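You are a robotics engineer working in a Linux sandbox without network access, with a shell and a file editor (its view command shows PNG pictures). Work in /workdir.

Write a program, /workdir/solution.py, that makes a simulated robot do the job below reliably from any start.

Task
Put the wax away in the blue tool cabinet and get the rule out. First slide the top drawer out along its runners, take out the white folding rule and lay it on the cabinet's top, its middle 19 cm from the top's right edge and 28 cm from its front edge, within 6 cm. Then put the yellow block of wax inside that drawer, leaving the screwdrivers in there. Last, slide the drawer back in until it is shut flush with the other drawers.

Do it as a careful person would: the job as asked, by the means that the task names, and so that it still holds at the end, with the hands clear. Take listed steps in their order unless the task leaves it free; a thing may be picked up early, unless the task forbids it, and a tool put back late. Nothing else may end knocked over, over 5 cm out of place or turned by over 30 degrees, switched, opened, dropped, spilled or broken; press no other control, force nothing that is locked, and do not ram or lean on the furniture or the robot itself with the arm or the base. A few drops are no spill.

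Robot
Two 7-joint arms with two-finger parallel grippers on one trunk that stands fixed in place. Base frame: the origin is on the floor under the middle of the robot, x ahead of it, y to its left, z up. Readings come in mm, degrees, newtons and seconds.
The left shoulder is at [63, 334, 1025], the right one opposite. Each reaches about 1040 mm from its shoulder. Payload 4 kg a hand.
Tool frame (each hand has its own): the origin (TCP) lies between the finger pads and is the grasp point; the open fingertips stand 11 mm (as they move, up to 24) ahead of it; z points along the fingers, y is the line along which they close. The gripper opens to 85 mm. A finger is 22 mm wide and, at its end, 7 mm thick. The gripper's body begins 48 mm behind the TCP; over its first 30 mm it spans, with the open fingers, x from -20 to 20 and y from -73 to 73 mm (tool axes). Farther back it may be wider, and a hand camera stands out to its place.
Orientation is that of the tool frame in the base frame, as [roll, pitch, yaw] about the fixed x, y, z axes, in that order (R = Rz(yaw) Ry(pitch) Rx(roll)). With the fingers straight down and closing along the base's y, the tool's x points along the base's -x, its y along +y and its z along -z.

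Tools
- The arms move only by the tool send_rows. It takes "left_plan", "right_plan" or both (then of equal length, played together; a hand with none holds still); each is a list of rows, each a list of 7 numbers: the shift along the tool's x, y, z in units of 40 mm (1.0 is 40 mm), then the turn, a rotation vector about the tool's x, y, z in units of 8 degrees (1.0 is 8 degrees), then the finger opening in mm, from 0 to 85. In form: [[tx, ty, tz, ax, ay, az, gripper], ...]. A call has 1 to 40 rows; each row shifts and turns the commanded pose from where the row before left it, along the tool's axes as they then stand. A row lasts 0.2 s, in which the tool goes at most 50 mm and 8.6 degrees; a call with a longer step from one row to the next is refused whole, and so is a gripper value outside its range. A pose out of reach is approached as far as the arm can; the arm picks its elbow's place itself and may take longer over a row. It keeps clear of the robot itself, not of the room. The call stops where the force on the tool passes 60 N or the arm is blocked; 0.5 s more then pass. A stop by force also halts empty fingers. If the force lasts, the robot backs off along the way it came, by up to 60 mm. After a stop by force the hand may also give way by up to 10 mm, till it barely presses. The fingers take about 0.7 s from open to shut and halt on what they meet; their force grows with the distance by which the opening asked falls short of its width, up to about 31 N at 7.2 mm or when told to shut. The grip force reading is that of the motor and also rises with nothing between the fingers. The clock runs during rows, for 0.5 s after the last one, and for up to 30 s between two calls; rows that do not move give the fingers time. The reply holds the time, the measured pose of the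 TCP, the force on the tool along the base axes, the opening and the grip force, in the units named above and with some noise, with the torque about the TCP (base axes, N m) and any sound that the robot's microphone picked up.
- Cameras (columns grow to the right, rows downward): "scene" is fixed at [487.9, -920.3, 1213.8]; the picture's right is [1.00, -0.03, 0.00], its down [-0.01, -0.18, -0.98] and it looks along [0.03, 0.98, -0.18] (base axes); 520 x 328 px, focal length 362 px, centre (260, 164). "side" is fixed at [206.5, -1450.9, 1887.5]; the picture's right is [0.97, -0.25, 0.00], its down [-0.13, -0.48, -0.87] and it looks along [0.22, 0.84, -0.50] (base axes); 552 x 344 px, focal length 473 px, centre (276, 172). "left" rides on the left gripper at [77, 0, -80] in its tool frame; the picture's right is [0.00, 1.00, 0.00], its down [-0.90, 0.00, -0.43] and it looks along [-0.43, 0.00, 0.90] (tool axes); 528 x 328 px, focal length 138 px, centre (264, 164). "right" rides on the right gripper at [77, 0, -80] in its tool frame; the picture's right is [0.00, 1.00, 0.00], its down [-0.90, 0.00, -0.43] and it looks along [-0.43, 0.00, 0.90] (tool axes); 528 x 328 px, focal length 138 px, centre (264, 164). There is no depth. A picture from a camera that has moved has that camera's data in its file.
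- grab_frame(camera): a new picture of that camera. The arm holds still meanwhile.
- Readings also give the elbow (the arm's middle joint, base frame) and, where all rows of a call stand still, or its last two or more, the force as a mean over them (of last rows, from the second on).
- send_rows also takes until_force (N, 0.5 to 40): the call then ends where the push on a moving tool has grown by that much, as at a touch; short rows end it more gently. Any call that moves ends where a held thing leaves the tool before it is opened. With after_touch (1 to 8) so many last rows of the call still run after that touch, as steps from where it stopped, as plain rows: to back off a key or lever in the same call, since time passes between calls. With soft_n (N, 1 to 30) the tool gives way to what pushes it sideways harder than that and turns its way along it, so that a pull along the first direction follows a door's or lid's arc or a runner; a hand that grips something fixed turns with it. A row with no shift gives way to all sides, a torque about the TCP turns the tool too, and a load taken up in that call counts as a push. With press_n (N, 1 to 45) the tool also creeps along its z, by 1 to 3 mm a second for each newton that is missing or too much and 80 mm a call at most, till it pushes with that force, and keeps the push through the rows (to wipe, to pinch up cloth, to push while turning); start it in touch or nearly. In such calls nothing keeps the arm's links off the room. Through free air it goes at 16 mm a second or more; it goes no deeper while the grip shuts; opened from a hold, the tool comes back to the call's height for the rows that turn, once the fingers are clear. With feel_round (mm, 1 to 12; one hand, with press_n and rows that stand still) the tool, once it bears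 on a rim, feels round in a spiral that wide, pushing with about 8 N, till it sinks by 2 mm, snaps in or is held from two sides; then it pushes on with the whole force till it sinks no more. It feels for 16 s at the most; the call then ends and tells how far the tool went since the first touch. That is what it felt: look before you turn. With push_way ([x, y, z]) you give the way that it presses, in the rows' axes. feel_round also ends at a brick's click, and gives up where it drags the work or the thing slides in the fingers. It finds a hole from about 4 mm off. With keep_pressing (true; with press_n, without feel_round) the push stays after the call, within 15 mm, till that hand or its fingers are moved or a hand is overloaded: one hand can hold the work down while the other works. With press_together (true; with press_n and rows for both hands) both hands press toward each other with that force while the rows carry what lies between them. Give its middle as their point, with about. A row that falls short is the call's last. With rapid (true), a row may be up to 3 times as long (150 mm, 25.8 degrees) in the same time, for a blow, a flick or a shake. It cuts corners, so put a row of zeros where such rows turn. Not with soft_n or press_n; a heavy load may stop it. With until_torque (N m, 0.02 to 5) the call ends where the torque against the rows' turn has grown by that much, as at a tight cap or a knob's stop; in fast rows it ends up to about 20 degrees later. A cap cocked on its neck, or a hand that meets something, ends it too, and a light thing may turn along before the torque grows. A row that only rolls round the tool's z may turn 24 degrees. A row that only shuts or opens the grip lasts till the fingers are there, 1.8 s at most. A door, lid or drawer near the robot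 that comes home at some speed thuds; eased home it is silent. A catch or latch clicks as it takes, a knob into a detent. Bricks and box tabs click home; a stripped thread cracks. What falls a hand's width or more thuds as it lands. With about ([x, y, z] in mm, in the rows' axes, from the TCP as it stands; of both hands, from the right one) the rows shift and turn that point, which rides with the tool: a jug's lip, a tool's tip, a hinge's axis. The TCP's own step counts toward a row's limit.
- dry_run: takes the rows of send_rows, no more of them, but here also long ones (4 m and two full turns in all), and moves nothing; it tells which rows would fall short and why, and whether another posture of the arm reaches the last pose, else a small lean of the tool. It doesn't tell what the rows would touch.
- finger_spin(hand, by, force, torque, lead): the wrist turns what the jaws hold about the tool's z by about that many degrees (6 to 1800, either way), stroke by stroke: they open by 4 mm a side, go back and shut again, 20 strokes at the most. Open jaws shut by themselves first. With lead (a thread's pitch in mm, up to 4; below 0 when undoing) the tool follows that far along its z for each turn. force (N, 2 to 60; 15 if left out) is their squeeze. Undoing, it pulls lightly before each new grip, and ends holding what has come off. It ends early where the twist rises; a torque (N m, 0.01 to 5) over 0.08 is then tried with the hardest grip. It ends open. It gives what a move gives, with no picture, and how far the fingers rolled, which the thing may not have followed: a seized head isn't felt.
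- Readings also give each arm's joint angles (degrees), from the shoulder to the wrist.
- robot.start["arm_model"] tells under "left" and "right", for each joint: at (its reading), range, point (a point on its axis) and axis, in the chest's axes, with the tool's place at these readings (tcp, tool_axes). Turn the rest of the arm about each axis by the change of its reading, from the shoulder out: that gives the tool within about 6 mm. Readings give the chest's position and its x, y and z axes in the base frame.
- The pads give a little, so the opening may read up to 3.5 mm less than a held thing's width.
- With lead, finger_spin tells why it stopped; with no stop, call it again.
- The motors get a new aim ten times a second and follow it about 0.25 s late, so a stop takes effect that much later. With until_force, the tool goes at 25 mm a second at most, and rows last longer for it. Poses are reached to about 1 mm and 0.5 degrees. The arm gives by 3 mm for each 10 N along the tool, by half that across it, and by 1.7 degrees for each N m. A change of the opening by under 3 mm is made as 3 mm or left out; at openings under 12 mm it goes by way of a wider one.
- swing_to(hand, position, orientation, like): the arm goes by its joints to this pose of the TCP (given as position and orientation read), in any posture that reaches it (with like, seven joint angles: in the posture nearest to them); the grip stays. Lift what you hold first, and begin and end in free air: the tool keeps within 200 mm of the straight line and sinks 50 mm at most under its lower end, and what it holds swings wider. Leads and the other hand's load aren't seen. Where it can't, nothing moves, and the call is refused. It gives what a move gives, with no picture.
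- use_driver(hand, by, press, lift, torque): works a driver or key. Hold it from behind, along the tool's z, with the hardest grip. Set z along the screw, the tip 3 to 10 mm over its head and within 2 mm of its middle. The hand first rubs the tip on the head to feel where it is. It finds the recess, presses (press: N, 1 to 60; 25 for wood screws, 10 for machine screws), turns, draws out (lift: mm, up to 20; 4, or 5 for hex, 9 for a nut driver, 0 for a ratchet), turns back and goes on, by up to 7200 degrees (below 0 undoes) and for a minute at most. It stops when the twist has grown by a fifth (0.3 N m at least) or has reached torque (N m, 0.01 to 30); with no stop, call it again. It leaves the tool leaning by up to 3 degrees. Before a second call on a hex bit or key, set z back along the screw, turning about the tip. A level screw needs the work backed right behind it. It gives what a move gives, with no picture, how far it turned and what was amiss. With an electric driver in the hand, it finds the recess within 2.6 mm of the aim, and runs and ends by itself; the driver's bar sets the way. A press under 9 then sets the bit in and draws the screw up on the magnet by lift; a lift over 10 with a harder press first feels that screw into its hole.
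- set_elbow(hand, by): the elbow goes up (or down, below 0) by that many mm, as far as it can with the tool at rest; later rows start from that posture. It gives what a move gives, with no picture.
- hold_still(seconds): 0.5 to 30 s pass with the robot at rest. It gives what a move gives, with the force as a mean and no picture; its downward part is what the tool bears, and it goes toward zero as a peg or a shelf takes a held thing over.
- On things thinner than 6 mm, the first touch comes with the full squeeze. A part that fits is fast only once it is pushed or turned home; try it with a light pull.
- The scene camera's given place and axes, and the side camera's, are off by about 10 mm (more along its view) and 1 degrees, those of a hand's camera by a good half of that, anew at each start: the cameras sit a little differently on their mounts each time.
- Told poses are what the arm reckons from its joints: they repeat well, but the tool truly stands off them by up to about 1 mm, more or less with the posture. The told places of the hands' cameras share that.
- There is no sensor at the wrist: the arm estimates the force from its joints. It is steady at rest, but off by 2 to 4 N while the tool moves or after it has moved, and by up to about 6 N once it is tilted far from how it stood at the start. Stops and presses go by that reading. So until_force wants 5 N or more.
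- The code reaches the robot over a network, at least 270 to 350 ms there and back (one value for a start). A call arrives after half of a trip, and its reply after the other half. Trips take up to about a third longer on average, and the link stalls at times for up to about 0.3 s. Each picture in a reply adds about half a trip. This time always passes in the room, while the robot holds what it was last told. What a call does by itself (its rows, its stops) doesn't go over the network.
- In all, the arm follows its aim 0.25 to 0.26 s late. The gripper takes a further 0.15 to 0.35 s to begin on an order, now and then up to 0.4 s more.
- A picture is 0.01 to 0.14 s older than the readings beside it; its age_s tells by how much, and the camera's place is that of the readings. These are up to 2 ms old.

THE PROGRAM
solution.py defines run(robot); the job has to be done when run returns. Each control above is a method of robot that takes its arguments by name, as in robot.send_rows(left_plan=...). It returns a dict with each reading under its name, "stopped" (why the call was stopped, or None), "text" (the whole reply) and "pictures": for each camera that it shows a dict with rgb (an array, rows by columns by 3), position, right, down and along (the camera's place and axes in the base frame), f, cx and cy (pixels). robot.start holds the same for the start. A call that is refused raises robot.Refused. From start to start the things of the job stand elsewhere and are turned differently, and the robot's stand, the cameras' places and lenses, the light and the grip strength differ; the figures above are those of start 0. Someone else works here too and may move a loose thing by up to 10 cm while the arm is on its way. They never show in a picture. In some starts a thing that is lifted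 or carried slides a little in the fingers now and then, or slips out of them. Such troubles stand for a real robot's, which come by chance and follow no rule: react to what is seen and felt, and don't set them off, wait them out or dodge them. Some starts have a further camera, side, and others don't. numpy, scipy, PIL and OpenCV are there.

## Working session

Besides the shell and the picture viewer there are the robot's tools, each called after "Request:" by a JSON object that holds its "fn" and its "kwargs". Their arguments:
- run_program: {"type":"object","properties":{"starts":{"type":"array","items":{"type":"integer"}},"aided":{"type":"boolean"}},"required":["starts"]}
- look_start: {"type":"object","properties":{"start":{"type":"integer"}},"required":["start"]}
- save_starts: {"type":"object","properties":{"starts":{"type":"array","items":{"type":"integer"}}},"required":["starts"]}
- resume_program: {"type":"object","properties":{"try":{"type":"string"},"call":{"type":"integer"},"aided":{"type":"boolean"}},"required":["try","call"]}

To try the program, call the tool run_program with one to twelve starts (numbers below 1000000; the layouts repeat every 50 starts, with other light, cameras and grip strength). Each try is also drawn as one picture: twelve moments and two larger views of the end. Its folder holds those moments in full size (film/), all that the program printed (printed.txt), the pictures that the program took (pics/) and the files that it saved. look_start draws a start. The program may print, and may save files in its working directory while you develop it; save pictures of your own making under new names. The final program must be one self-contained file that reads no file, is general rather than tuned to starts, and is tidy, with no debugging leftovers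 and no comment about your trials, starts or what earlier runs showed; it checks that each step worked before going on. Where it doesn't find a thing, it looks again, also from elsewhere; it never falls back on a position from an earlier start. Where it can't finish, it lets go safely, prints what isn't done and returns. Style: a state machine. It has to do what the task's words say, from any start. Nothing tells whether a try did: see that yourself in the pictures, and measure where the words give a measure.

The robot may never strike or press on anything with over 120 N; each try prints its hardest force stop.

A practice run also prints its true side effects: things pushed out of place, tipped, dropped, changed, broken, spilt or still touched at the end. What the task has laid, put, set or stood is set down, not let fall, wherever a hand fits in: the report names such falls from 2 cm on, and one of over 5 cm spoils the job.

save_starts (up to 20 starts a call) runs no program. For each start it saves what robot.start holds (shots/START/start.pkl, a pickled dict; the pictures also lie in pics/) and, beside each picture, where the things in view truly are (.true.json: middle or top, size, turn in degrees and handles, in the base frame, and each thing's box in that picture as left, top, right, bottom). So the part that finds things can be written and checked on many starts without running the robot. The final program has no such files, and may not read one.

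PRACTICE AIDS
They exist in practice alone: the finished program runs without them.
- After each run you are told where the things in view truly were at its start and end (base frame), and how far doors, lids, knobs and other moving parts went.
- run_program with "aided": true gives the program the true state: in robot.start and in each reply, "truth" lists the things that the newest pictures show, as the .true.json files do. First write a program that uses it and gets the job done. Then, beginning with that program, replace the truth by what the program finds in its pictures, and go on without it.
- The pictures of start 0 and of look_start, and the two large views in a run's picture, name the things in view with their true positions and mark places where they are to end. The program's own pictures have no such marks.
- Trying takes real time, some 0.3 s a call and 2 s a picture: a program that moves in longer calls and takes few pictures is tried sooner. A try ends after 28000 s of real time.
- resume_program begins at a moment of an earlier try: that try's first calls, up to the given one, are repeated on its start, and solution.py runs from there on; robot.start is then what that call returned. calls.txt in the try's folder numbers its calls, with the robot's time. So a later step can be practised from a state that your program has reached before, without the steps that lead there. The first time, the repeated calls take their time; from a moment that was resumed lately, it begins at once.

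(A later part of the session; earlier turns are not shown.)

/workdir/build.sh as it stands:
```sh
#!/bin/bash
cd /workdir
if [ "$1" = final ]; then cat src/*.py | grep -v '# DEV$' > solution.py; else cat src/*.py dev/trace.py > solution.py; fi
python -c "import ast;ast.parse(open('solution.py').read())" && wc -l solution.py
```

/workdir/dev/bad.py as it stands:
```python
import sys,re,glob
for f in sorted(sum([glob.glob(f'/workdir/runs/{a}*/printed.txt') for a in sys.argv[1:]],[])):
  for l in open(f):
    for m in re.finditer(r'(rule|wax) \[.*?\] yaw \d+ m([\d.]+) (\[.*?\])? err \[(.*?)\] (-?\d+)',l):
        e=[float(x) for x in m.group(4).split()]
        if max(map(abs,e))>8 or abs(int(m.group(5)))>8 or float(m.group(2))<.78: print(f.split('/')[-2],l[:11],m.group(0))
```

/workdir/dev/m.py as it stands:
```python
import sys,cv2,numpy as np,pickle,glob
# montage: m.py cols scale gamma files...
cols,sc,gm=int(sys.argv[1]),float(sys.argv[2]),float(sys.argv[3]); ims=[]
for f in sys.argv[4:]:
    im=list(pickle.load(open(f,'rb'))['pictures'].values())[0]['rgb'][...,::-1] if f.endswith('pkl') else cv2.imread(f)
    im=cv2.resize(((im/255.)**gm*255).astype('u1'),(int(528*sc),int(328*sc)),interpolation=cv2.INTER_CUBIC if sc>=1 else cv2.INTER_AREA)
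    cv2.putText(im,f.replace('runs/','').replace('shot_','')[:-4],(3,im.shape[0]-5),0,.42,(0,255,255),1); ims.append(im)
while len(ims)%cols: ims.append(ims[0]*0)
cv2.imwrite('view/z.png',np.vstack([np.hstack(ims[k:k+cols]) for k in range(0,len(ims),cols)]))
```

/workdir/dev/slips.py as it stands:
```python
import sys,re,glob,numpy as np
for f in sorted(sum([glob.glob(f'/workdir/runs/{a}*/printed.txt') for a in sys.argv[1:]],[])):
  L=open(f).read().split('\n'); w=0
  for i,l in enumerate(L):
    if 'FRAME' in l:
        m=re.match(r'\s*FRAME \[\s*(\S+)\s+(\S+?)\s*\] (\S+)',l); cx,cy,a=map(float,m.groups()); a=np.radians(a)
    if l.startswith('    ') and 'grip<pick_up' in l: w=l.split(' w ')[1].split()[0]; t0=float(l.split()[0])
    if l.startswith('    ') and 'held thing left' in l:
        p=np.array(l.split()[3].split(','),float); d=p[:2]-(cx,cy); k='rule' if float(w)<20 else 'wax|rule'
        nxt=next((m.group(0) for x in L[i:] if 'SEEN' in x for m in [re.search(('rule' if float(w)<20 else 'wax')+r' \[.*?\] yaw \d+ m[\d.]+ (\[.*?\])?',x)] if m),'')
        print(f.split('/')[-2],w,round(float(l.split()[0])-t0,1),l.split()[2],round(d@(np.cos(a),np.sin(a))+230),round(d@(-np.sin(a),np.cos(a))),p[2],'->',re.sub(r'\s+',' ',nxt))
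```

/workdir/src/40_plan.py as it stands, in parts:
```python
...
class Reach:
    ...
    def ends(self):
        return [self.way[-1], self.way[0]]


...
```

Request:
{"fn": "run_program", "kwargs": {"starts": [31,39,89,135,554,611,616,621,622,130,137,627], "aided": true}}

```text
start 31: the program ran to its end; ended at 280 s after 90 calls; force stops 0; side effects: none; picture: runs/031_start31/film.png
truly, at the start (base frame, mm): top tool cabinet drawer middle [609.0, 150.0, 841.0], slid to 0.0 (shut 0.0, open 375.0); tool cabinet top top [718.0, 150.0, 960.0], turned -90.0 degrees; beeswax block middle [600.0, -114.0, 971.0], turned -176.0 degrees; safety goggles middle [647.0, 250.0, 997.0], turned -75.0 degrees
truly, at the end (base frame, mm): top tool cabinet drawer middle [609.0, 150.0, 841.0], slid to -0.0 (shut 0.0, open 375.0); folding rule middle [768.0, -2.0, 977.0], turned 0.0 degrees; tool cabinet top top [718.0, 150.0, 960.0], turned -90.0 degrees; beeswax block middle [660.0, 48.0, 810.0], turned -150.0 degrees; safety goggles middle [647.0, 250.0, 997.0], turned -75.0 degrees
truly, parts that move: top tool cabinet drawer slides from 0 (shut) to 375 (open) mm: 0 at the start, 0 to 316.2 on the way, -0 at the end; second tool cabinet drawer slides from 0 (shut) to 375 (open) mm: 0 at the start, 0 to 0 on the way, 0 at the end; third tool cabinet drawer slides from 0 (shut) to 375 (open) mm: 0 at the start, 0 to 0 on the way, 0 at the end

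start 39: the program ran to its end; ended at 273 s after 86 calls; force stops 0; side effects: none; picture: runs/031_start39/film.png
truly, at the start (base frame, mm): top tool cabinet drawer middle [609.0, 150.0, 841.0], slid to 0.0 (shut 0.0, open 375.0); tool cabinet top top [718.0, 150.0, 960.0], turned -90.0 degrees; beeswax block middle [531.0, 116.0, 971.0], turned -114.0 degrees
truly, at the end (base frame, mm): top tool cabinet drawer middle [609.0, 150.0, 841.0], slid to -0.0 (shut 0.0, open 375.0); folding rule middle [771.0, 0.0, 977.0], turned 45.0 degrees; tool cabinet top top [718.0, 150.0, 960.0], turned -90.0 degrees; beeswax block middle [662.0, 48.0, 810.0], turned -135.0 degrees; safety goggles middle [699.0, 293.0, 997.0], turned -75.0 degrees
truly, parts that move: top tool cabinet drawer slides from 0 (shut) to 375 (open) mm: 0 at the start, 0 to 317.7 on the way, -0 at the end; second tool cabinet drawer slides from 0 (shut) to 375 (open) mm: 0 at the start, 0 to 0 on the way, 0 at the end; third tool cabinet drawer slides from 0 (shut) to 375 (open) mm: 0 at the start, 0 to 0 on the way, 0 at the end

start 89: the program ran to its end; ended at 315 s after 105 calls; force stops 0; side effects: none; picture: runs/031_start89/film.png
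truly, at the start (base frame, mm): top tool cabinet drawer middle [609.0, 150.0, 841.0], slid to 0.0 (shut 0.0, open 375.0); tool cabinet top top [718.0, 150.0, 960.0], turned -90.0 degrees; beeswax block middle [531.0, 116.0, 971.0], turned -114.0 degrees; safety goggles middle [699.0, 293.0, 997.0], turned -75.0 degrees
truly, at the end (base frame, mm): top tool cabinet drawer middle [609.0, 150.0, 841.0], slid to -0.0 (shut 0.0, open 375.0); folding rule middle [769.0, 1.0, 977.0], turned 45.0 degrees; tool cabinet top top [718.0, 150.0, 960.0], turned -90.0 degrees; beeswax block middle [660.0, 49.0, 810.0], turned -135.0 degrees; safety goggles middle [699.0, 293.0, 997.0], turned -75.0 degrees
truly, parts that move: top tool cabinet drawer slides from 0 (shut) to 375 (open) mm: 0 at the start, 0 to 316.3 on the way, -0 at the end; second tool cabinet drawer slides from 0 (shut) to 375 (open) mm: 0 at the start, 0 to 0 on the way, 0 at the end; third tool cabinet drawer slides from 0 (shut) to 375 (open) mm: 0 at the start, 0 to 0 on the way, 0 at the end

start 135: the program ran to its end; ended at 268 s after 86 calls; force stops 0; side effects: none; picture: runs/031_start135/film.png
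truly, at the start (base frame, mm): top tool cabinet drawer middle [609.0, 150.0, 841.0], slid to 0.0 (shut 0.0, open 375.0); tool cabinet top top [718.0, 150.0, 960.0], turned -90.0 degrees; beeswax block middle [599.0, 29.0, 971.0], turned 153.0 degrees; safety goggles middle [599.0, 250.0, 997.0], turned -75.0 degrees
truly, at the end (base frame, mm): top tool cabinet drawer middle [609.0, 150.0, 841.0], slid to -0.0 (shut 0.0, open 375.0); folding rule middle [768.0, -4.0, 977.0], turned -60.0 degrees; tool cabinet top top [718.0, 150.0, 960.0], turned -90.0 degrees; beeswax block middle [660.0, 47.0, 810.0], turned 135.0 degrees; safety goggles middle [599.0, 250.0, 997.0], turned -75.0 degrees
truly, parts that move: top tool cabinet drawer slides from 0 (shut) to 375 (open) mm: 0 at the start, 0 to 315.9 on the way, -0 at the end; second tool cabinet drawer slides from 0 (shut) to 375 (open) mm: 0 at the start, 0 to 0 on the way, 0 at the end; third tool cabinet drawer slides from 0 (shut) to 375 (open) mm: 0 at the start, 0 to 0 on the way, 0 at the end

start 554: the program ran to its end; ended at 381 s after 103 calls; force stops 0; side effects: none; picture: runs/031_start554/film.png
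truly, at the start (base frame, mm): top tool cabinet drawer middle [537.0, -324.0, 841.0], slid to 0.0 (shut 0.0, open 375.0); tool cabinet top top [614.0, -402.0, 960.0], turned -135.0 degrees; beeswax block middle [497.0, -313.0, 971.0], turned 124.0 degrees; safety goggles middle [761.0, -228.0, 997.0], turned -120.0 degrees
truly, at the end (base frame, mm): top tool cabinet drawer middle [537.0, -324.0, 841.0], slid to -0.0 (shut 0.0, open 375.0); folding rule middle [541.0, -548.0, 977.0], turned -120.0 degrees; tool cabinet top top [614.0, -402.0, 960.0], turned -135.0 degrees; beeswax block middle [454.0, -382.0, 810.0], turned 75.0 degrees
truly, parts that move: top tool cabinet drawer slides from 0 (shut) to 375 (open) mm: 0 at the start, 0 to 160.1 on the way, -0 at the end; second tool cabinet drawer slides from 0 (shut) to 375 (open) mm: 0 at the start, 0 to 0 on the way, 0 at the end; third tool cabinet drawer slides from 0 (shut) to 375 (open) mm: 0 at the start, 0 to 0 on the way, 0 at the end

start 611: the program ran to its end; ended at 313 s after 101 calls; force stops 0; side effects: none; picture: runs/031_start611/film.png
truly, at the start (base frame, mm): top tool cabinet drawer middle [609.0, 200.0, 841.0], slid to 0.0 (shut 0.0, open 375.0); tool cabinet top top [718.0, 200.0, 960.0], turned -90.0 degrees; beeswax block middle [609.0, 125.0, 971.0], turned -86.0 degrees; safety goggles middle [602.0, 300.0, 997.0], turned -75.0 degrees
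truly, at the end (base frame, mm): top tool cabinet drawer middle [609.0, 200.0, 841.0], slid to -0.0 (shut 0.0, open 375.0); folding rule middle [771.0, 44.0, 977.0], turned 135.0 degrees; tool cabinet top top [718.0, 200.0, 960.0], turned -90.0 degrees; beeswax block middle [657.0, 95.0, 810.0], turned -105.0 degrees; safety goggles middle [602.0, 300.0, 997.0], turned -75.0 degrees
truly, parts that move: top tool cabinet drawer slides from 0 (shut) to 375 (open) mm: 0 at the start, 0 to 316.1 on the way, -0 at the end; second tool cabinet drawer slides from 0 (shut) to 375 (open) mm: 0 at the start, 0 to 0 on the way, 0 at the end; third tool cabinet drawer slides from 0 (shut) to 375 (open) mm: 0 at the start, 0 to 0 on the way, 0 at the end

start 616: the program ran to its end; ended at 298 s after 91 calls; force stops 0; side effects: none; picture: runs/031_start616/film.png
truly, at the start (base frame, mm): top tool cabinet drawer middle [659.0, 100.0, 841.0], slid to 0.0 (shut 0.0, open 375.0); tool cabinet top top [768.0, 100.0, 960.0], turned -90.0 degrees; beeswax block middle [660.0, 49.0, 971.0], turned 77.0 degrees
truly, at the end (base frame, mm): top tool cabinet drawer middle [659.0, 100.0, 841.0], slid to -0.0 (shut 0.0, open 375.0); folding rule middle [822.0, -55.0, 977.0], turned 150.0 degrees; tool cabinet top top [768.0, 100.0, 960.0], turned -90.0 degrees; beeswax block middle [708.0, -1.0, 810.0], turned 105.0 degrees
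truly, parts that move: top tool cabinet drawer slides from 0 (shut) to 375 (open) mm: 0 at the start, 0 to 313.6 on the way, -0 at the end; second tool cabinet drawer slides from 0 (shut) to 375 (open) mm: 0 at the start, 0 to 0 on the way, 0 at the end; third tool cabinet drawer slides from 0 (shut) to 375 (open) mm: 0 at the start, 0 to 0 on the way, 0 at the end

start 621: the program ran to its end; ended at 292 s after 94 calls; force stops 0; side effects: none; picture: runs/031_start621/film.png
truly, at the start (base frame, mm): top tool cabinet drawer middle [709.0, 150.0, 841.0], slid to 0.0 (shut 0.0, open 375.0); tool cabinet top top [818.0, 150.0, 960.0], turned -90.0 degrees; beeswax block middle [704.0, -121.0, 971.0], turned -153.0 degrees
truly, at the end (base frame, mm): top tool cabinet drawer middle [709.0, 150.0, 841.0], slid to -0.0 (shut 0.0, open 375.0); folding rule middle [869.0, -2.0, 977.0], turned -165.0 degrees; tool cabinet top top [818.0, 150.0, 960.0], turned -90.0 degrees; beeswax block middle [757.0, 48.0, 810.0], turned -180.0 degrees
truly, parts that move: top tool cabinet drawer slides from 0 (shut) to 375 (open) mm: 0 at the start, 0 to 314.3 on the way, -0 at the end; second tool cabinet drawer slides from 0 (shut) to 375 (open) mm: 0 at the start, 0 to 0 on the way, 0 at the end; third tool cabinet drawer slides from 0 (shut) to 375 (open) mm: 0 at the start, 0 to 0 on the way, 0 at the end

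start 622: the program ran to its end; ended at 461 s after 144 calls; force stops 0; side effects: none; picture: runs/031_start622/film.png
truly, at the start (base frame, mm): top tool cabinet drawer middle [709.0, 150.0, 841.0], slid to 0.0 (shut 0.0, open 375.0); tool cabinet top top [818.0, 150.0, 960.0], turned -90.0 degrees; beeswax block middle [647.0, -7.0, 971.0], turned 177.0 degrees; safety goggles middle [799.0, 373.0, 997.0], turned -75.0 degrees
truly, at the end (base frame, mm): top tool cabinet drawer middle [709.0, 150.0, 841.0], slid to -0.0 (shut 0.0, open 375.0); folding rule middle [872.0, -3.0, 977.0], turned -29.0 degrees; tool cabinet top top [818.0, 150.0, 960.0], turned -90.0 degrees; beeswax block middle [759.0, 46.0, 810.0], turned -165.0 degrees
truly, parts that move: top tool cabinet drawer slides from 0 (shut) to 375 (open) mm: 0 at the start, 0 to 313.5 on the way, -0 at the end; second tool cabinet drawer slides from 0 (shut) to 375 (open) mm: 0 at the start, 0 to 0 on the way, 0 at the end; third tool cabinet drawer slides from 0 (shut) to 375 (open) mm: 0 at the start, 0 to 0 on the way, 0 at the end

start 130: the program ran to its end; ended at 500 s after 161 calls; force stops 0; side effects: none; picture: runs/031_start130/film.png
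truly, at the start (base frame, mm): top tool cabinet drawer middle [709.0, 50.0, 841.0], slid to 0.0 (shut 0.0, open 375.0); tool cabinet top top [818.0, 50.0, 960.0], turned -90.0 degrees; beeswax block middle [656.0, -93.0, 971.0], turned -138.0 degrees; safety goggles middle [799.0, 180.0, 997.0], turned -75.0 degrees
truly, at the end (base frame, mm): top tool cabinet drawer middle [709.0, 50.0, 841.0], slid to -0.0 (shut 0.0, open 375.0); folding rule middle [893.0, -100.0, 977.0], turned 31.0 degrees; tool cabinet top top [818.0, 50.0, 960.0], turned -90.0 degrees; beeswax block middle [774.0, -55.0, 810.0], turned -75.0 degrees
truly, parts that move: top tool cabinet drawer slides from 0 (shut) to 375 (open) mm: 0 at the start, 0 to 316 on the way, -0 at the end; second tool cabinet drawer slides from 0 (shut) to 375 (open) mm: 0 at the start, 0 to 0 on the way, 0 at the end; third tool cabinet drawer slides from 0 (shut) to 375 (open) mm: 0 at the start, 0 to 0 on the way, 0 at the end

start 137: the program ran to its end; ended at 381 s after 128 calls; force stops 0; side effects: none; picture: runs/031_start137/film.png
truly, at the start (base frame, mm): top tool cabinet drawer middle [659.0, 100.0, 841.0], slid to 0.0 (shut 0.0, open 375.0); tool cabinet top top [768.0, 100.0, 960.0], turned -90.0 degrees; beeswax block middle [853.0, 156.0, 971.0], turned -107.0 degrees
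truly, at the end (base frame, mm): top tool cabinet drawer middle [659.0, 100.0, 841.0], slid to -0.0 (shut 0.0, open 375.0); folding rule middle [824.0, -55.0, 977.0], turned 135.0 degrees; tool cabinet top top [768.0, 100.0, 960.0], turned -90.0 degrees; beeswax block middle [711.0, -3.0, 810.0], turned 165.0 degrees; safety goggles middle [749.0, 328.0, 997.0], turned -75.0 degrees
truly, parts that move: top tool cabinet drawer slides from 0 (shut) to 375 (open) mm: 0 at the start, 0 to 315 on the way, -0 at the end; second tool cabinet drawer slides from 0 (shut) to 375 (open) mm: 0 at the start, 0 to 0 on the way, 0 at the end; third tool cabinet drawer slides from 0 (shut) to 375 (open) mm: 0 at the start, 0 to 0 on the way, 0 at the end

start 627: the program ran to its end; ended at 284 s after 86 calls; force stops 0; side effects: none; picture: runs/031_start627/film.png
truly, at the start (base frame, mm): top tool cabinet drawer middle [607.0, -324.0, 841.0], slid to 0.0 (shut 0.0, open 375.0); tool cabinet top top [685.0, -402.0, 960.0], turned -135.0 degrees; beeswax block middle [753.0, -443.0, 971.0], turned 30.0 degrees
truly, at the end (base frame, mm): top tool cabinet drawer middle [607.0, -324.0, 841.0], slid to -0.0 (shut 0.0, open 375.0); folding rule middle [613.0, -543.0, 977.0], turned 120.0 degrees; tool cabinet top top [685.0, -402.0, 960.0], turned -135.0 degrees; beeswax block middle [569.0, -431.0, 810.0], turned 120.0 degrees
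truly, parts that move: top tool cabinet drawer slides from 0 (shut) to 375 (open) mm: 0 at the start, 0 to 316.2 on the way, -0 at the end; second tool cabinet drawer slides from 0 (shut) to 375 (open) mm: 0 at the start, 0 to 0 on the way, 0 at the end; third tool cabinet drawer slides from 0 (shut) to 375 (open) mm: 0 at the start, 0 to 0 on the way, 0 at the end
```

```bash
cd /workdir && python dev/bad.py 031; python dev/slips.py 031; grep -E '^[A-Z_]+: |Not done' runs/031*/printed.txt | cut -c6-150 | sed 's/printed.txt//; s/; the comm.*//'; rm -rf src_ok_031; cp -r src src_ok_031
```

```text
031_start137   SEEN #13  rule [-182. -128.  816.] yaw 63 m0.76  err [3. 6. 0.] 0
031_start137   SEEN #16  rule [-192. -126.  816.] yaw 68 m0.75  err [3. 5. 0.] -0
031_start39   SEEN #8 r wax [ 48. -34. 971.] yaw 68 m0.69  err [ 5. -1.  0.] 2
031_start39   SEEN #11  wax [ 48. -34. 971.] yaw 68 m0.69  err [ 5. -1.  0.] 2
031_start554   SEEN #10  rule [-33. -19. 816.] yaw 46 m0.71  err [1. 2. 0.] -0
031_start616   SEEN #14  rule [ 300. -163.  977.] yaw 150 m0.71  err [16. -9.  0.] -0
031_start621   SEEN #8 r wax [ 124. -278.  971.] yaw 24 m0.92  err [  6. -10.   0.] -3
031_start621   SEEN #13  wax [ 124. -278.  971.] yaw 27 m0.92  err [  5. -10.   0.] 0
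031_start621   SEEN #19  wax [-139.  -99.  810.] yaw 179 m0.76  err [4. 0. 0.] -1
031_start89   SEEN #13  wax [ 48. -33. 971.] yaw 60 m0.71  err [5. 0. 0.] -6
031_start89   SEEN #16  wax [ 48. -33. 971.] yaw 60 m0.71  err [5. 0. 0.] -6
031_start130 16.7 14.2 set_down 274 -153 1038.0 -> rule [ 257. -136. 977.] yaw 37 m0.83 
031_start130 31.9 6.0 set_down -141 -102 1036.0 -> wax [-113. -102. 810.] yaw 84 m0.96 
031_start130 31.9 13.6 ease<set_down -144 -10 998.0 -> wax [-141. -9. 810.] yaw 91 m0.96 
031_start130 31.9 6.3 ease<pick_up -147 -9 967.0 -> wax [-142. -4. 810.] yaw 95 m0.97 
031_start130 31.9 2.4 ease<pick_up -135 -3 869.0 -> wax [-133. -2. 810.] yaw 97 m0.99 
031_start137 16.7 4.5 ease<pick_up -180 -120 926.0 -> rule [-185. -133. 816.] yaw 63 m0.94 
031_start137 16.7 2.2 ease<pick_up -169 -100 866.0 -> rule [-192. -129. 816.] yaw 68 m0.97 
031_start137 16.7 10.8 set_down -145 -165 1038.0 -> rule [-168. -138. 816.] yaw 73 m0.98 
031_start554 31.9 10.1 ease<set_down -79 -10 992.0 -> wax [-79. -10. 810.] yaw 76 m0.93 
031_start611 17.2 5.5 ease<pick_up -192 -135 946.0 -> rule [-199. -143. 816.] yaw 54 m0.96 
031_start622 31.9 12.4 ease<set_down -145 -101 900.0 -> wax [-145. -99. 810.] yaw 16 m0.97 
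031_start622 31.9 3.2 ease<pick_up -144 -102 890.0 -> wax [-143. -101. 810.] yaw 16 m0.97 
031_start622 31.9 16.7 ease<set_down -144 -10 920.0 -> wax [-145. -9. 810.] yaw 31 m0.95 
031_start89 17.2 14.0 set_down 213 -122 1040.0 -> rule [172. -97. 977.] yaw 59 m0.97 
031_start130/:SET_DOWN: stopped in row 20 (right hand): the held thing left the tool
031_start130/:SET_DOWN: stopped in row 11 (right hand): the held thing left the tool
031_start130/:SET_DOWN: stopped in row 8 (left hand): the held thing left the tool
031_start130/:PICK_UP: stopped in row 24 (left hand): the held thing left the tool
031_start130/:PICK_UP: stopped in row 8 (left hand): the held thing left the tool
031_start130/:PICK_UP: the wax isn't seen where it was
031_start137/:PICK_UP: stopped in row 17 (left hand): the held thing left the tool
031_start137/:PICK_UP: stopped in row 7 (left hand): the held thing left the tool
031_start137/:SET_DOWN: stopped in row 3 (left hand): the held thing left the tool
031_start554/:SET_DOWN: stopped in row 9 (right hand): the held thing left the tool
031_start611/:PICK_UP: stopped in row 20 (left hand): the held thing left the tool
031_start616/:PICK_UP: the wax lies elsewhere now
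031_start621/:PICK_UP: the wax lies elsewhere now
031_start622/:SET_DOWN: stopped in row 25 (left hand): the held thing left the tool
031_start622/:PICK_UP: stopped in row 11 (left hand): the held thing left the tool
031_start622/:SET_DOWN: stopped in row 21 (left hand): the held thing left the tool
031_start89/:SET_DOWN: stopped in row 20 (right hand): the held thing left the tool
```

```bash
cd /workdir && ./build.sh final; awk 'length>104{print FNR": "length}' solution.py; grep -nE 'DEV|truth|pickle|[^_]open\(|print\(' solution.py; md5sum solution.py; sed -n '/def lift_needed/,/^def cost_of/p' solution.py; cp solution.py final_v2.py
```

```text
1651 solution.py
1293:                print(f"{state.name}: {setback}")
1299:        print("Not done: " + "; ".join(undone) + "." if undone else "The job is done.")
b5ef070117900e8eb27472326d88990e  solution.py
    def lift_needed(self, points):
        """The least lift that gives the points the most room."""
        best_cost, best = np.inf, 0
        for lift in range(0, HIGHEST_LIFT + 1, 15):
            cost = self.crowding(points + lift * Z)
            if cost < best_cost:
                best_cost, best = cost, lift
            if cost == 0:
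                break
        return best

    def route(self, pose, joints, waypoints, outline, step=40.0):
        """The cost of a path over the clutter to the first waypoint, and that path.

        The path is None if the arm can't follow it and go on through the further waypoints.
        """
        model = self.arm.model
        arc = model.arc(pose, joints, waypoints[0], step)
        onward = through(waypoints[0], waypoints[1:], 50)
        needs = np.array([self.lift_needed(apply(each, outline)) for each in arc])
        along = step * np.arange(len(arc))
        ramps = np.minimum(along + step, along[::-1])
        for ceiling, slope in itertools.product(range(needs.max(), -1, -15), (0.4, 1)):
            humps = needs.clip(0, ceiling) - slope * np.abs(along[:, None] - along)
            path = [shift(z=lift) @ each for lift, each in zip(humps.max(axis=1).clip(0, ramps), arc)]
            if model.follow(joints, path + onward) is not None:
                costs = [self.crowding(apply(each, outline)) for each in path]
                if max(costs) < BLOCKED:
                    return max(costs) - costs[-1], path
        return BLOCKED, None

    def plan_placing(self, pose, joints, grip, kind, size, places):
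        """The easiest reach for setting the held thing down, and the path to it; or None."""
        model = self.arm.model
        roll = model.to_polar(pose)[5]
        grip = replace(grip, opening=grip.width + RELEASE_MARGIN)
        options = []
        for tilt in SIDE_TILTS if kind is WAX else (0,):
            tilting = turn(np.cross(grip.held[:3, 1], Z), tilt)
            tilting = shift(z=-size[2] / 2 - apply(tilting, CUBE * size)[:, 2].min()) @ tilting
            for cost, place in places:
                tool = place @ tilting @ grip.held
                jaws_level = abs(place[2] @ grip.held[:, 1]) < 0.5
                if jaws_level and model.within_span(tool):
                    cost += 1.5 * abs(tilt) + abs(model.to_polar(tool)[5] - roll) / 25
                    options.append((cost, grip, tool, kind, size))
        plans = []
        for reach in itertools.islice(cheapest_first(options, self.reach), 4):
            cost, path = self.route(pose, joints, reach.ends, grip.outline(size), CARRY_STEP)
            if path:
                reach.cost += cost
                plans.append((reach, path))
            if cost < 10:
                break
        return min(plans, key=lambda plan: plan[0].cost, default=None)


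def cost_of(option):
```

Request:
{"fn": "run_program", "kwargs": {"starts": [40,41,42,43,44,45,46,47,48,49]}}

```text
start 40: the program ran to its end; ended at 405 s after 128 calls; force stops 0; side effects: none; picture: runs/032_start40/film.png
truly, at the start (base frame, mm): top tool cabinet drawer middle [609.0, 150.0, 841.0], slid to 0.0 (shut 0.0, open 375.0); tool cabinet top top [718.0, 150.0, 960.0], turned -90.0 degrees; beeswax block middle [740.0, 241.0, 971.0], turned 89.0 degrees; safety goggles middle [699.0, 396.0, 997.0], turned -75.0 degrees
truly, at the end (base frame, mm): top tool cabinet drawer middle [609.0, 150.0, 841.0], slid to -0.0 (shut 0.0, open 375.0); folding rule middle [792.0, -3.0, 977.0], turned 150.0 degrees; tool cabinet top top [718.0, 150.0, 960.0], turned -90.0 degrees; beeswax block middle [662.0, -45.0, 810.0], turned 135.0 degrees; safety goggles middle [699.0, 396.0, 997.0], turned -75.0 degrees
truly, parts that move: top tool cabinet drawer slides from 0 (shut) to 375 (open) mm: 0 at the start, 0 to 318.3 on the way, -0 at the end; second tool cabinet drawer slides from 0 (shut) to 375 (open) mm: 0 at the start, 0 to 0 on the way, 0 at the end; third tool cabinet drawer slides from 0 (shut) to 375 (open) mm: 0 at the start, 0 to 0 on the way, 0 at the end
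SET_DOWN: stopped in row 20 (left hand): the held thing left the tool; the commanded pose is now the measured one
SET_DOWN: stopped in row 21 (left hand): the held thing left the tool; the commanded pose is now the measured one
PICK_UP: stopped in row 21 (right hand): the held thing left the tool; the commanded pose is now the measured one
The job is done.

start 41: the program ran to its end; ended at 336 s after 113 calls; force stops 0; side effects: none; picture: runs/032_start41/film.png
truly, at the start (base frame, mm): top tool cabinet drawer middle [659.0, 150.0, 841.0], slid to 0.0 (shut 0.0, open 375.0); tool cabinet top top [768.0, 150.0, 960.0], turned -90.0 degrees; beeswax block middle [598.0, -142.0, 971.0], turned -139.0 degrees; safety goggles middle [662.0, 250.0, 997.0], turned -75.0 degrees
truly, at the end (base frame, mm): top tool cabinet drawer middle [659.0, 150.0, 841.0], slid to -0.0 (shut 0.0, open 375.0); folding rule middle [841.0, 0.0, 977.0], turned 30.0 degrees; tool cabinet top top [768.0, 150.0, 960.0], turned -90.0 degrees; beeswax block middle [711.0, 48.0, 810.0], turned -105.0 degrees; safety goggles middle [662.0, 250.0, 997.0], turned -75.0 degrees
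truly, parts that move: top tool cabinet drawer slides from 0 (shut) to 375 (open) mm: 0 at the start, 0 to 317.3 on the way, -0 at the end; second tool cabinet drawer slides from 0 (shut) to 375 (open) mm: 0 at the start, 0 to 0 on the way, 0 at the end; third tool cabinet drawer slides from 0 (shut) to 375 (open) mm: 0 at the start, 0 to 0 on the way, 0 at the end
SET_DOWN: stopped in row 23 (right hand): the held thing left the tool; the commanded pose is now the measured one
PICK_UP: the wax lies elsewhere now
The job is done.

start 42: the program ran to its end; ended at 305 s after 96 calls; force stops 0; side effects: none; picture: runs/032_start42/film.png
truly, at the start (base frame, mm): top tool cabinet drawer middle [609.0, 100.0, 841.0], slid to 0.0 (shut 0.0, open 375.0); tool cabinet top top [718.0, 100.0, 960.0], turned -90.0 degrees; beeswax block middle [596.0, -12.0, 971.0], turned 73.0 degrees; safety goggles middle [635.0, 200.0, 997.0], turned -75.0 degrees
truly, at the end (base frame, mm): top tool cabinet drawer middle [609.0, 100.0, 841.0], slid to -0.0 (shut 0.0, open 375.0); folding rule middle [768.0, -54.0, 977.0], turned -60.0 degrees; tool cabinet top top [718.0, 100.0, 960.0], turned -90.0 degrees; beeswax block middle [658.0, -1.0, 810.0], turned 90.0 degrees; safety goggles middle [635.0, 200.0, 997.0], turned -75.0 degrees
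truly, parts that move: top tool cabinet drawer slides from 0 (shut) to 375 (open) mm: 0 at the start, 0 to 315.2 on the way, -0 at the end; second tool cabinet drawer slides from 0 (shut) to 375 (open) mm: 0 at the start, 0 to 0 on the way, 0 at the end; third tool cabinet drawer slides from 0 (shut) to 375 (open) mm: 0 at the start, 0 to 0 on the way, 0 at the end
PICK_UP: stopped in row 15 (left hand): the held thing left the tool; the commanded pose is now the measured one
The job is done.

start 43: the program ran to its end; ended at 403 s after 125 calls; force stops 0; side effects: none; picture: runs/032_start43/film.png
truly, at the start (base frame, mm): top tool cabinet drawer middle [609.0, 150.0, 841.0], slid to 0.0 (shut 0.0, open 375.0); tool cabinet top top [718.0, 150.0, 960.0], turned -90.0 degrees; beeswax block middle [522.0, -76.0, 971.0], turned -100.0 degrees; safety goggles middle [615.0, 250.0, 997.0], turned -75.0 degrees
truly, at the end (base frame, mm): top tool cabinet drawer middle [609.0, 150.0, 841.0], slid to -0.0 (shut 0.0, open 375.0); folding rule middle [769.0, 0.0, 977.0], turned -135.0 degrees; tool cabinet top top [718.0, 150.0, 960.0], turned -90.0 degrees; beeswax block middle [658.0, -40.0, 810.0], turned -45.0 degrees; safety goggles middle [615.0, 250.0, 997.0], turned -75.0 degrees
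truly, parts that move: top tool cabinet drawer slides from 0 (shut) to 375 (open) mm: 0 at the start, 0 to 314.6 on the way, -0 at the end; second tool cabinet drawer slides from 0 (shut) to 375 (open) mm: 0 at the start, 0 to 0 on the way, 0 at the end; third tool cabinet drawer slides from 0 (shut) to 375 (open) mm: 0 at the start, 0 to 0 on the way, 0 at the end
SET_DOWN: the wax bears too soon
PICK_UP: the wax lies elsewhere now
PICK_UP: stopped in row 32 (right hand): the held thing left the tool; the commanded pose is now the measured one
The job is done.

start 44: the program ran to its end; ended at 369 s after 120 calls; force stops 0; side effects: none; picture: runs/032_start44/film.png
truly, at the start (base frame, mm): top tool cabinet drawer middle [609.0, 200.0, 841.0], slid to 0.0 (shut 0.0, open 375.0); tool cabinet top top [718.0, 200.0, 960.0], turned -90.0 degrees; beeswax block middle [541.0, 21.0, 971.0], turned 176.0 degrees
truly, at the end (base frame, mm): top tool cabinet drawer middle [609.0, 200.0, 841.0], slid to -0.0 (shut 0.0, open 375.0); folding rule middle [772.0, 46.0, 977.0], turned 135.0 degrees; tool cabinet top top [718.0, 200.0, 960.0], turned -90.0 degrees; beeswax block middle [656.0, 98.0, 810.0], turned 165.0 degrees; safety goggles middle [699.0, 347.0, 997.0], turned -75.0 degrees
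truly, parts that move: top tool cabinet drawer slides from 0 (shut) to 375 (open) mm: 0 at the start, 0 to 308.2 on the way, -0 at the end; second tool cabinet drawer slides from 0 (shut) to 375 (open) mm: 0 at the start, 0 to 0 on the way, 0 at the end; third tool cabinet drawer slides from 0 (shut) to 375 (open) mm: 0 at the start, 0 to 0 on the way, 0 at the end
PICK_UP: stopped in row 24 (left hand): the held thing left the tool; the commanded pose is now the measured one
PICK_UP: the rule lies elsewhere now
The job is done.

start 45: the program ran to its end; ended at 317 s after 83 calls; force stops 0; side effects: none; picture: runs/032_start45/film.png
truly, at the start (base frame, mm): top tool cabinet drawer middle [537.0, -324.0, 841.0], slid to 0.0 (shut 0.0, open 375.0); tool cabinet top top [614.0, -402.0, 960.0], turned -135.0 degrees; beeswax block middle [402.0, -347.0, 971.0], turned -80.0 degrees; safety goggles middle [625.0, -271.0, 997.0], turned -120.0 degrees
truly, at the end (base frame, mm): top tool cabinet drawer middle [537.0, -324.0, 841.0], slid to -0.0 (shut 0.0, open 375.0); folding rule middle [543.0, -546.0, 977.0], turned 45.0 degrees; tool cabinet top top [614.0, -402.0, 960.0], turned -135.0 degrees; beeswax block middle [468.0, -402.0, 810.0], turned 80.0 degrees; safety goggles middle [625.0, -271.0, 997.0], turned -120.0 degrees
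truly, parts that move: top tool cabinet drawer slides from 0 (shut) to 375 (open) mm: 0 at the start, 0 to 162.7 on the way, -0 at the end; second tool cabinet drawer slides from 0 (shut) to 375 (open) mm: 0 at the start, 0 to 0 on the way, 0 at the end; third tool cabinet drawer slides from 0 (shut) to 375 (open) mm: 0 at the start, 0 to 0 on the way, 0 at the end
The job is done.

start 46: the program ran to its end; ended at 279 s after 88 calls; force stops 0; side effects: none; picture: runs/032_start46/film.png
truly, at the start (base frame, mm): top tool cabinet drawer middle [659.0, 100.0, 841.0], slid to 0.0 (shut 0.0, open 375.0); tool cabinet top top [768.0, 100.0, 960.0], turned -90.0 degrees; beeswax block middle [696.0, 100.0, 971.0], turned 54.0 degrees; safety goggles middle [749.0, 311.0, 997.0], turned -75.0 degrees
truly, at the end (base frame, mm): top tool cabinet drawer middle [659.0, 100.0, 841.0], slid to -0.0 (shut 0.0, open 375.0); folding rule middle [798.0, -51.0, 977.0], turned -30.0 degrees; tool cabinet top top [768.0, 100.0, 960.0], turned -90.0 degrees; beeswax block middle [710.0, 0.0, 810.0], turned 105.0 degrees
truly, parts that move: top tool cabinet drawer slides from 0 (shut) to 375 (open) mm: 0 at the start, 0 to 317.6 on the way, -0 at the end; second tool cabinet drawer slides from 0 (shut) to 375 (open) mm: 0 at the start, 0 to 0 on the way, 0 at the end; third tool cabinet drawer slides from 0 (shut) to 375 (open) mm: 0 at the start, 0 to 0 on the way, 0 at the end
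The job is done.

start 47: the program ran to its end; ended at 264 s after 84 calls; force stops 0; side effects: none; picture: runs/032_start47/film.png
truly, at the start (base frame, mm): top tool cabinet drawer middle [659.0, 150.0, 841.0], slid to 0.0 (shut 0.0, open 375.0); tool cabinet top top [768.0, 150.0, 960.0], turned -90.0 degrees; beeswax block middle [649.0, -73.0, 971.0], turned -168.0 degrees; safety goggles middle [647.0, 250.0, 997.0], turned -75.0 degrees
truly, at the end (base frame, mm): top tool cabinet drawer middle [659.0, 150.0, 841.0], slid to -0.0 (shut 0.0, open 375.0); folding rule middle [822.0, 0.0, 977.0], turned -135.0 degrees; tool cabinet top top [768.0, 150.0, 960.0], turned -90.0 degrees; beeswax block middle [710.0, 45.0, 810.0], turned -165.0 degrees; safety goggles middle [647.0, 250.0, 997.0], turned -75.0 degrees
truly, parts that move: top tool cabinet drawer slides from 0 (shut) to 375 (open) mm: 0 at the start, 0 to 315.5 on the way, -0 at the end; second tool cabinet drawer slides from 0 (shut) to 375 (open) mm: 0 at the start, 0 to 0 on the way, 0 at the end; third tool cabinet drawer slides from 0 (shut) to 375 (open) mm: 0 at the start, 0 to 0 on the way, 0 at the end
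The job is done.

start 48: the program ran to its end; ended at 276 s after 94 calls; force stops 0; side effects: none; picture: runs/032_start48/film.png
truly, at the start (base frame, mm): top tool cabinet drawer middle [709.0, 150.0, 841.0], slid to 0.0 (shut 0.0, open 375.0); tool cabinet top top [818.0, 150.0, 960.0], turned -90.0 degrees; beeswax block middle [898.0, -147.0, 971.0], turned 5.0 degrees; safety goggles middle [769.0, 250.0, 997.0], turned -75.0 degrees
truly, at the end (base frame, mm): top tool cabinet drawer middle [709.0, 150.0, 841.0], slid to -0.0 (shut 0.0, open 375.0); folding rule middle [870.0, 0.0, 977.0], turned -165.0 degrees; tool cabinet top top [818.0, 150.0, 960.0], turned -90.0 degrees; beeswax block middle [758.0, 49.0, 810.0], turned -30.0 degrees
truly, parts that move: top tool cabinet drawer slides from 0 (shut) to 375 (open) mm: 0 at the start, 0 to 313.7 on the way, -0 at the end; second tool cabinet drawer slides from 0 (shut) to 375 (open) mm: 0 at the start, 0 to 0 on the way, 0 at the end; third tool cabinet drawer slides from 0 (shut) to 375 (open) mm: 0 at the start, 0 to 0 on the way, 0 at the end
PICK_UP: the wax lies elsewhere now
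The job is done.

start 49: the program ran to its end; ended at 302 s after 101 calls; force stops 0; side effects: none; picture: runs/032_start49/film.png
truly, at the start (base frame, mm): top tool cabinet drawer middle [709.0, 150.0, 841.0], slid to 0.0 (shut 0.0, open 375.0); tool cabinet top top [818.0, 150.0, 960.0], turned -90.0 degrees; beeswax block middle [713.0, -108.0, 971.0], turned 128.0 degrees; safety goggles middle [733.0, 250.0, 997.0], turned -75.0 degrees
truly, at the end (base frame, mm): top tool cabinet drawer middle [709.0, 150.0, 841.0], slid to -0.0 (shut 0.0, open 375.0); folding rule middle [868.0, -1.0, 977.0], turned -165.0 degrees; tool cabinet top top [818.0, 150.0, 960.0], turned -90.0 degrees; beeswax block middle [762.0, 48.0, 810.0], turned 90.0 degrees
truly, parts that move: top tool cabinet drawer slides from 0 (shut) to 375 (open) mm: 0 at the start, 0 to 318.2 on the way, -0 at the end; second tool cabinet drawer slides from 0 (shut) to 375 (open) mm: 0 at the start, 0 to 0 on the way, 0 at the end; third tool cabinet drawer slides from 0 (shut) to 375 (open) mm: 0 at the start, 0 to 0 on the way, 0 at the end
SET_DOWN: stopped in row 25 (right hand): the held thing left the tool; the commanded pose is now the measured one
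The job is done.
```

```bash
cd /workdir && sed -n 58,125p runs/032_start43/calls.txt | tr '\n' ';'; echo; ls runs/032_start43/film | tr '\n' ' '; P=$(ls runs/032_start43/pics/*.png | tail -n +16); python dev/m.py 4 0.72 0.8 $P; cp view/z.png view/z1.png; python - <<'E'
import cv2,numpy as np
ims=[]
for s in range(40,50):
    im=cv2.imread(f'/workdir/runs/032_start{s}/film.png')[600:1000,:640]
    im=cv2.resize(im,(448,280),interpolation=cv2.INTER_AREA); cv2.putText(im,str(s),(5,20),0,.7,(0,255,255),2); ims.append(im)
ims+=[ims[0]*0]*2
cv2.imwrite('/workdir/view/ends.png',np.vstack([np.hstack(ims[k:k+4]) for k in (0,4,8)]))
E
```

```text
58 164.4 s grab_frame;59 169.3 s send_rows;60 170.3 s send_rows;61 170.7 s grab_frame;62 178.1 s send_rows;63 179.1 s send_rows;64 179.4 s grab_frame;65 182.9 s send_rows;66 184.7 s send_rows;67 185.0 s grab_frame;68 189.1 s send_rows;69 191.4 s send_rows;70 194.2 s send_rows;71 197.1 s send_rows;72 205.2 s send_rows;73 208.0 s send_rows;74 209.3 s hold_still;75 212.0 s send_rows;76 220.1 s send_rows;77 220.4 s grab_frame;78 226.2 s send_rows;79 226.5 s grab_frame;80 228.9 s send_rows;81 236.9 s send_rows;82 237.2 s grab_frame;83 239.7 s hold_still;84 247.0 s send_rows;85 247.4 s grab_frame;86 251.0 s send_rows;87 251.4 s grab_frame;88 254.0 s send_rows;89 262.1 s send_rows;90 262.4 s grab_frame;91 266.4 s send_rows;92 268.9 s send_rows;93 277.1 s send_rows;94 278.4 s hold_still;95 280.7 s send_rows;96 281.1 s grab_frame;97 289.1 s send_rows;98 291.2 s set_elbow;99 291.6 s grab_frame;100 294.5 s send_rows;101 302.5 s send_rows;102 302.8 s grab_frame;103 306.5 s send_rows;104 308.5 s send_rows;105 317.8 s send_rows;106 320.4 s send_rows;107 328.4 s send_rows;108 332.4 s send_rows;109 334.0 s send_rows;110 343.5 s send_rows;111 345.4 s send_rows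;112 345.7 s grab_frame;113 350.9 s send_rows;114 351.3 s grab_frame;115 358.8 s send_rows;116 359.8 s send_rows;117 365.5 s send_rows;118 379.2 s send_rows;119 384.2 s send_rows;120 385.6 s send_rows;121 390.8 s send_rows;122 395.4 s send_rows;123 396.5 s send_rows;124 396.8 s grab_frame;125 402.7 s send_rows;
00_0s.png 01_21s.png 02_42s.png 03_70s.png 04_88s.png 05_108s.png 06_142s.png 07_178s.png 08_220s.png 09_281s.png 10_344s.png 11_403s.png 
```

View /workdir/view/z1.png

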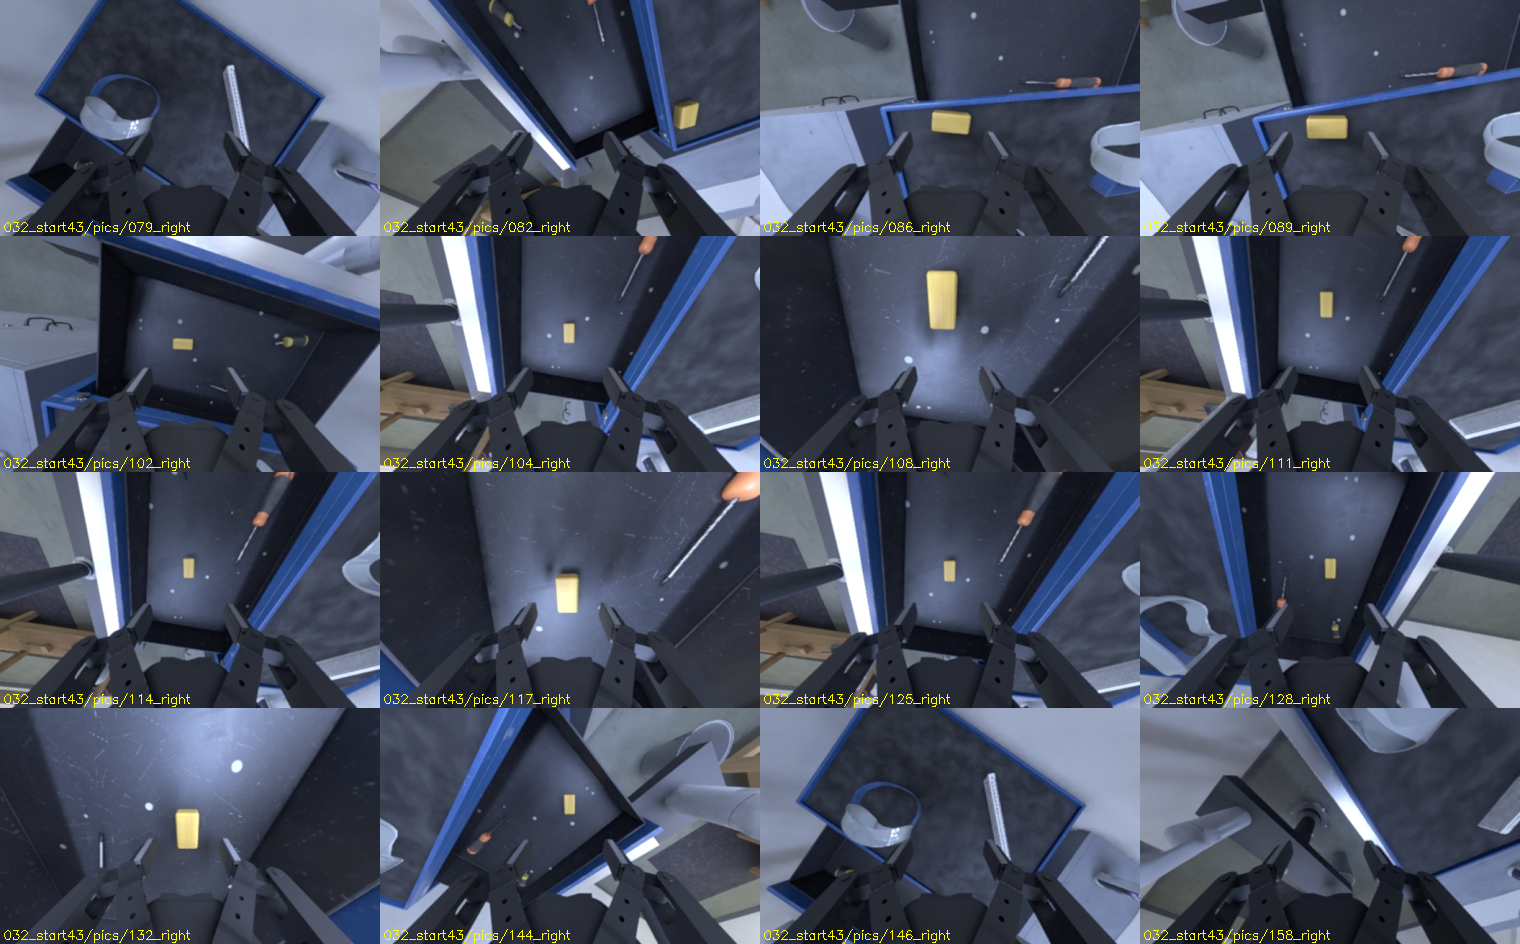

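View /workdir/view/ends.png

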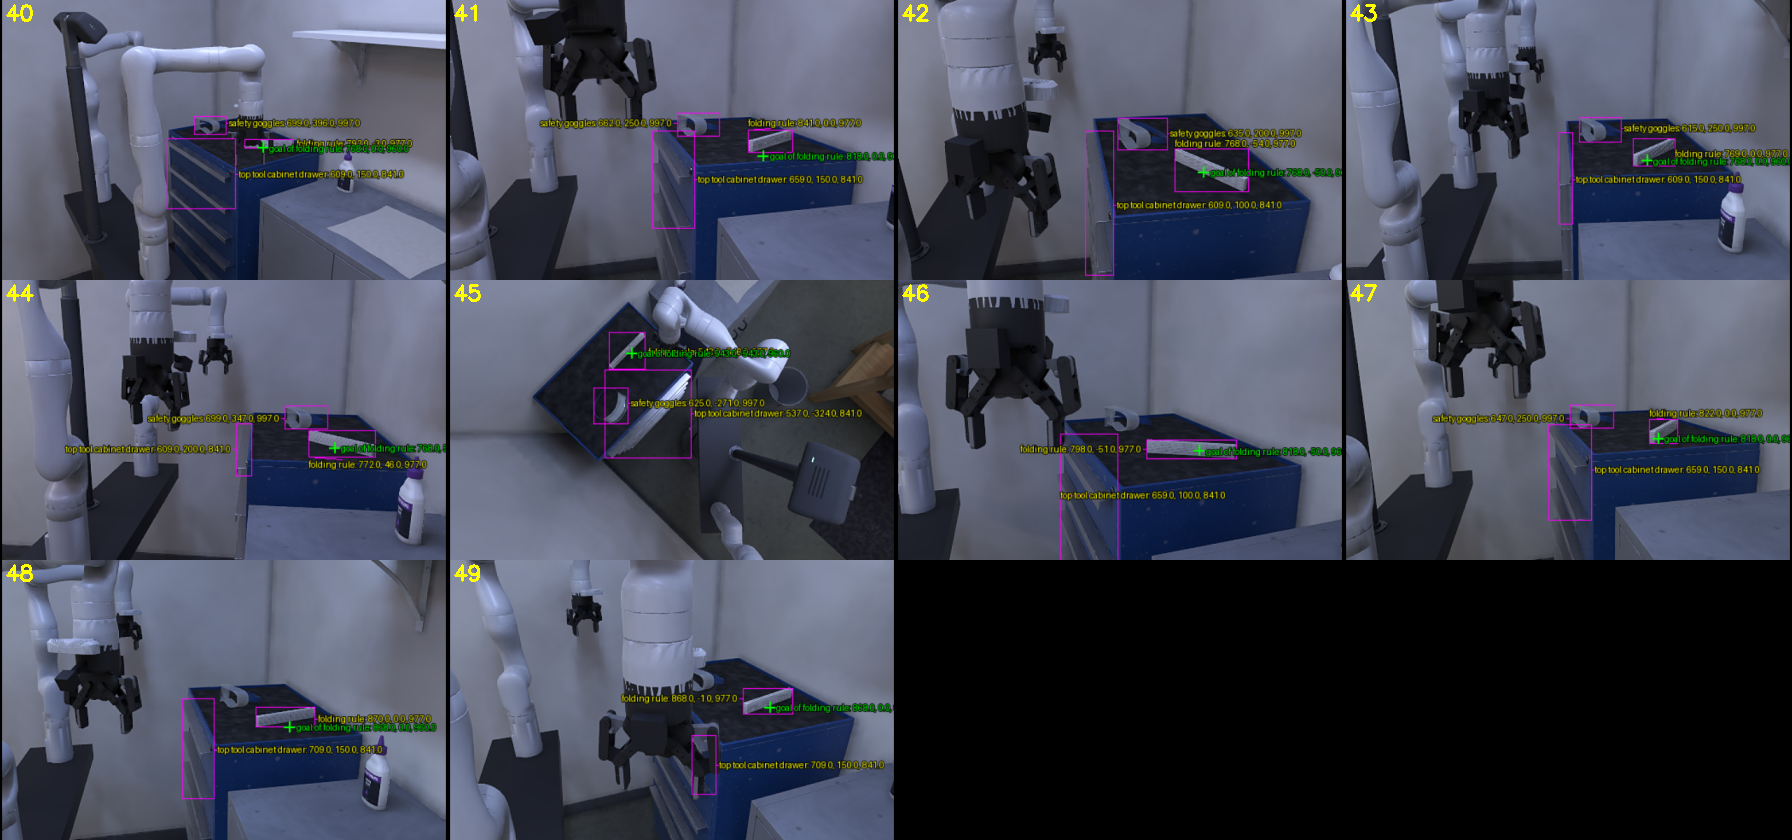

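```bash
cd /workdir
./build.sh
```

```text
1707 solution.py
```

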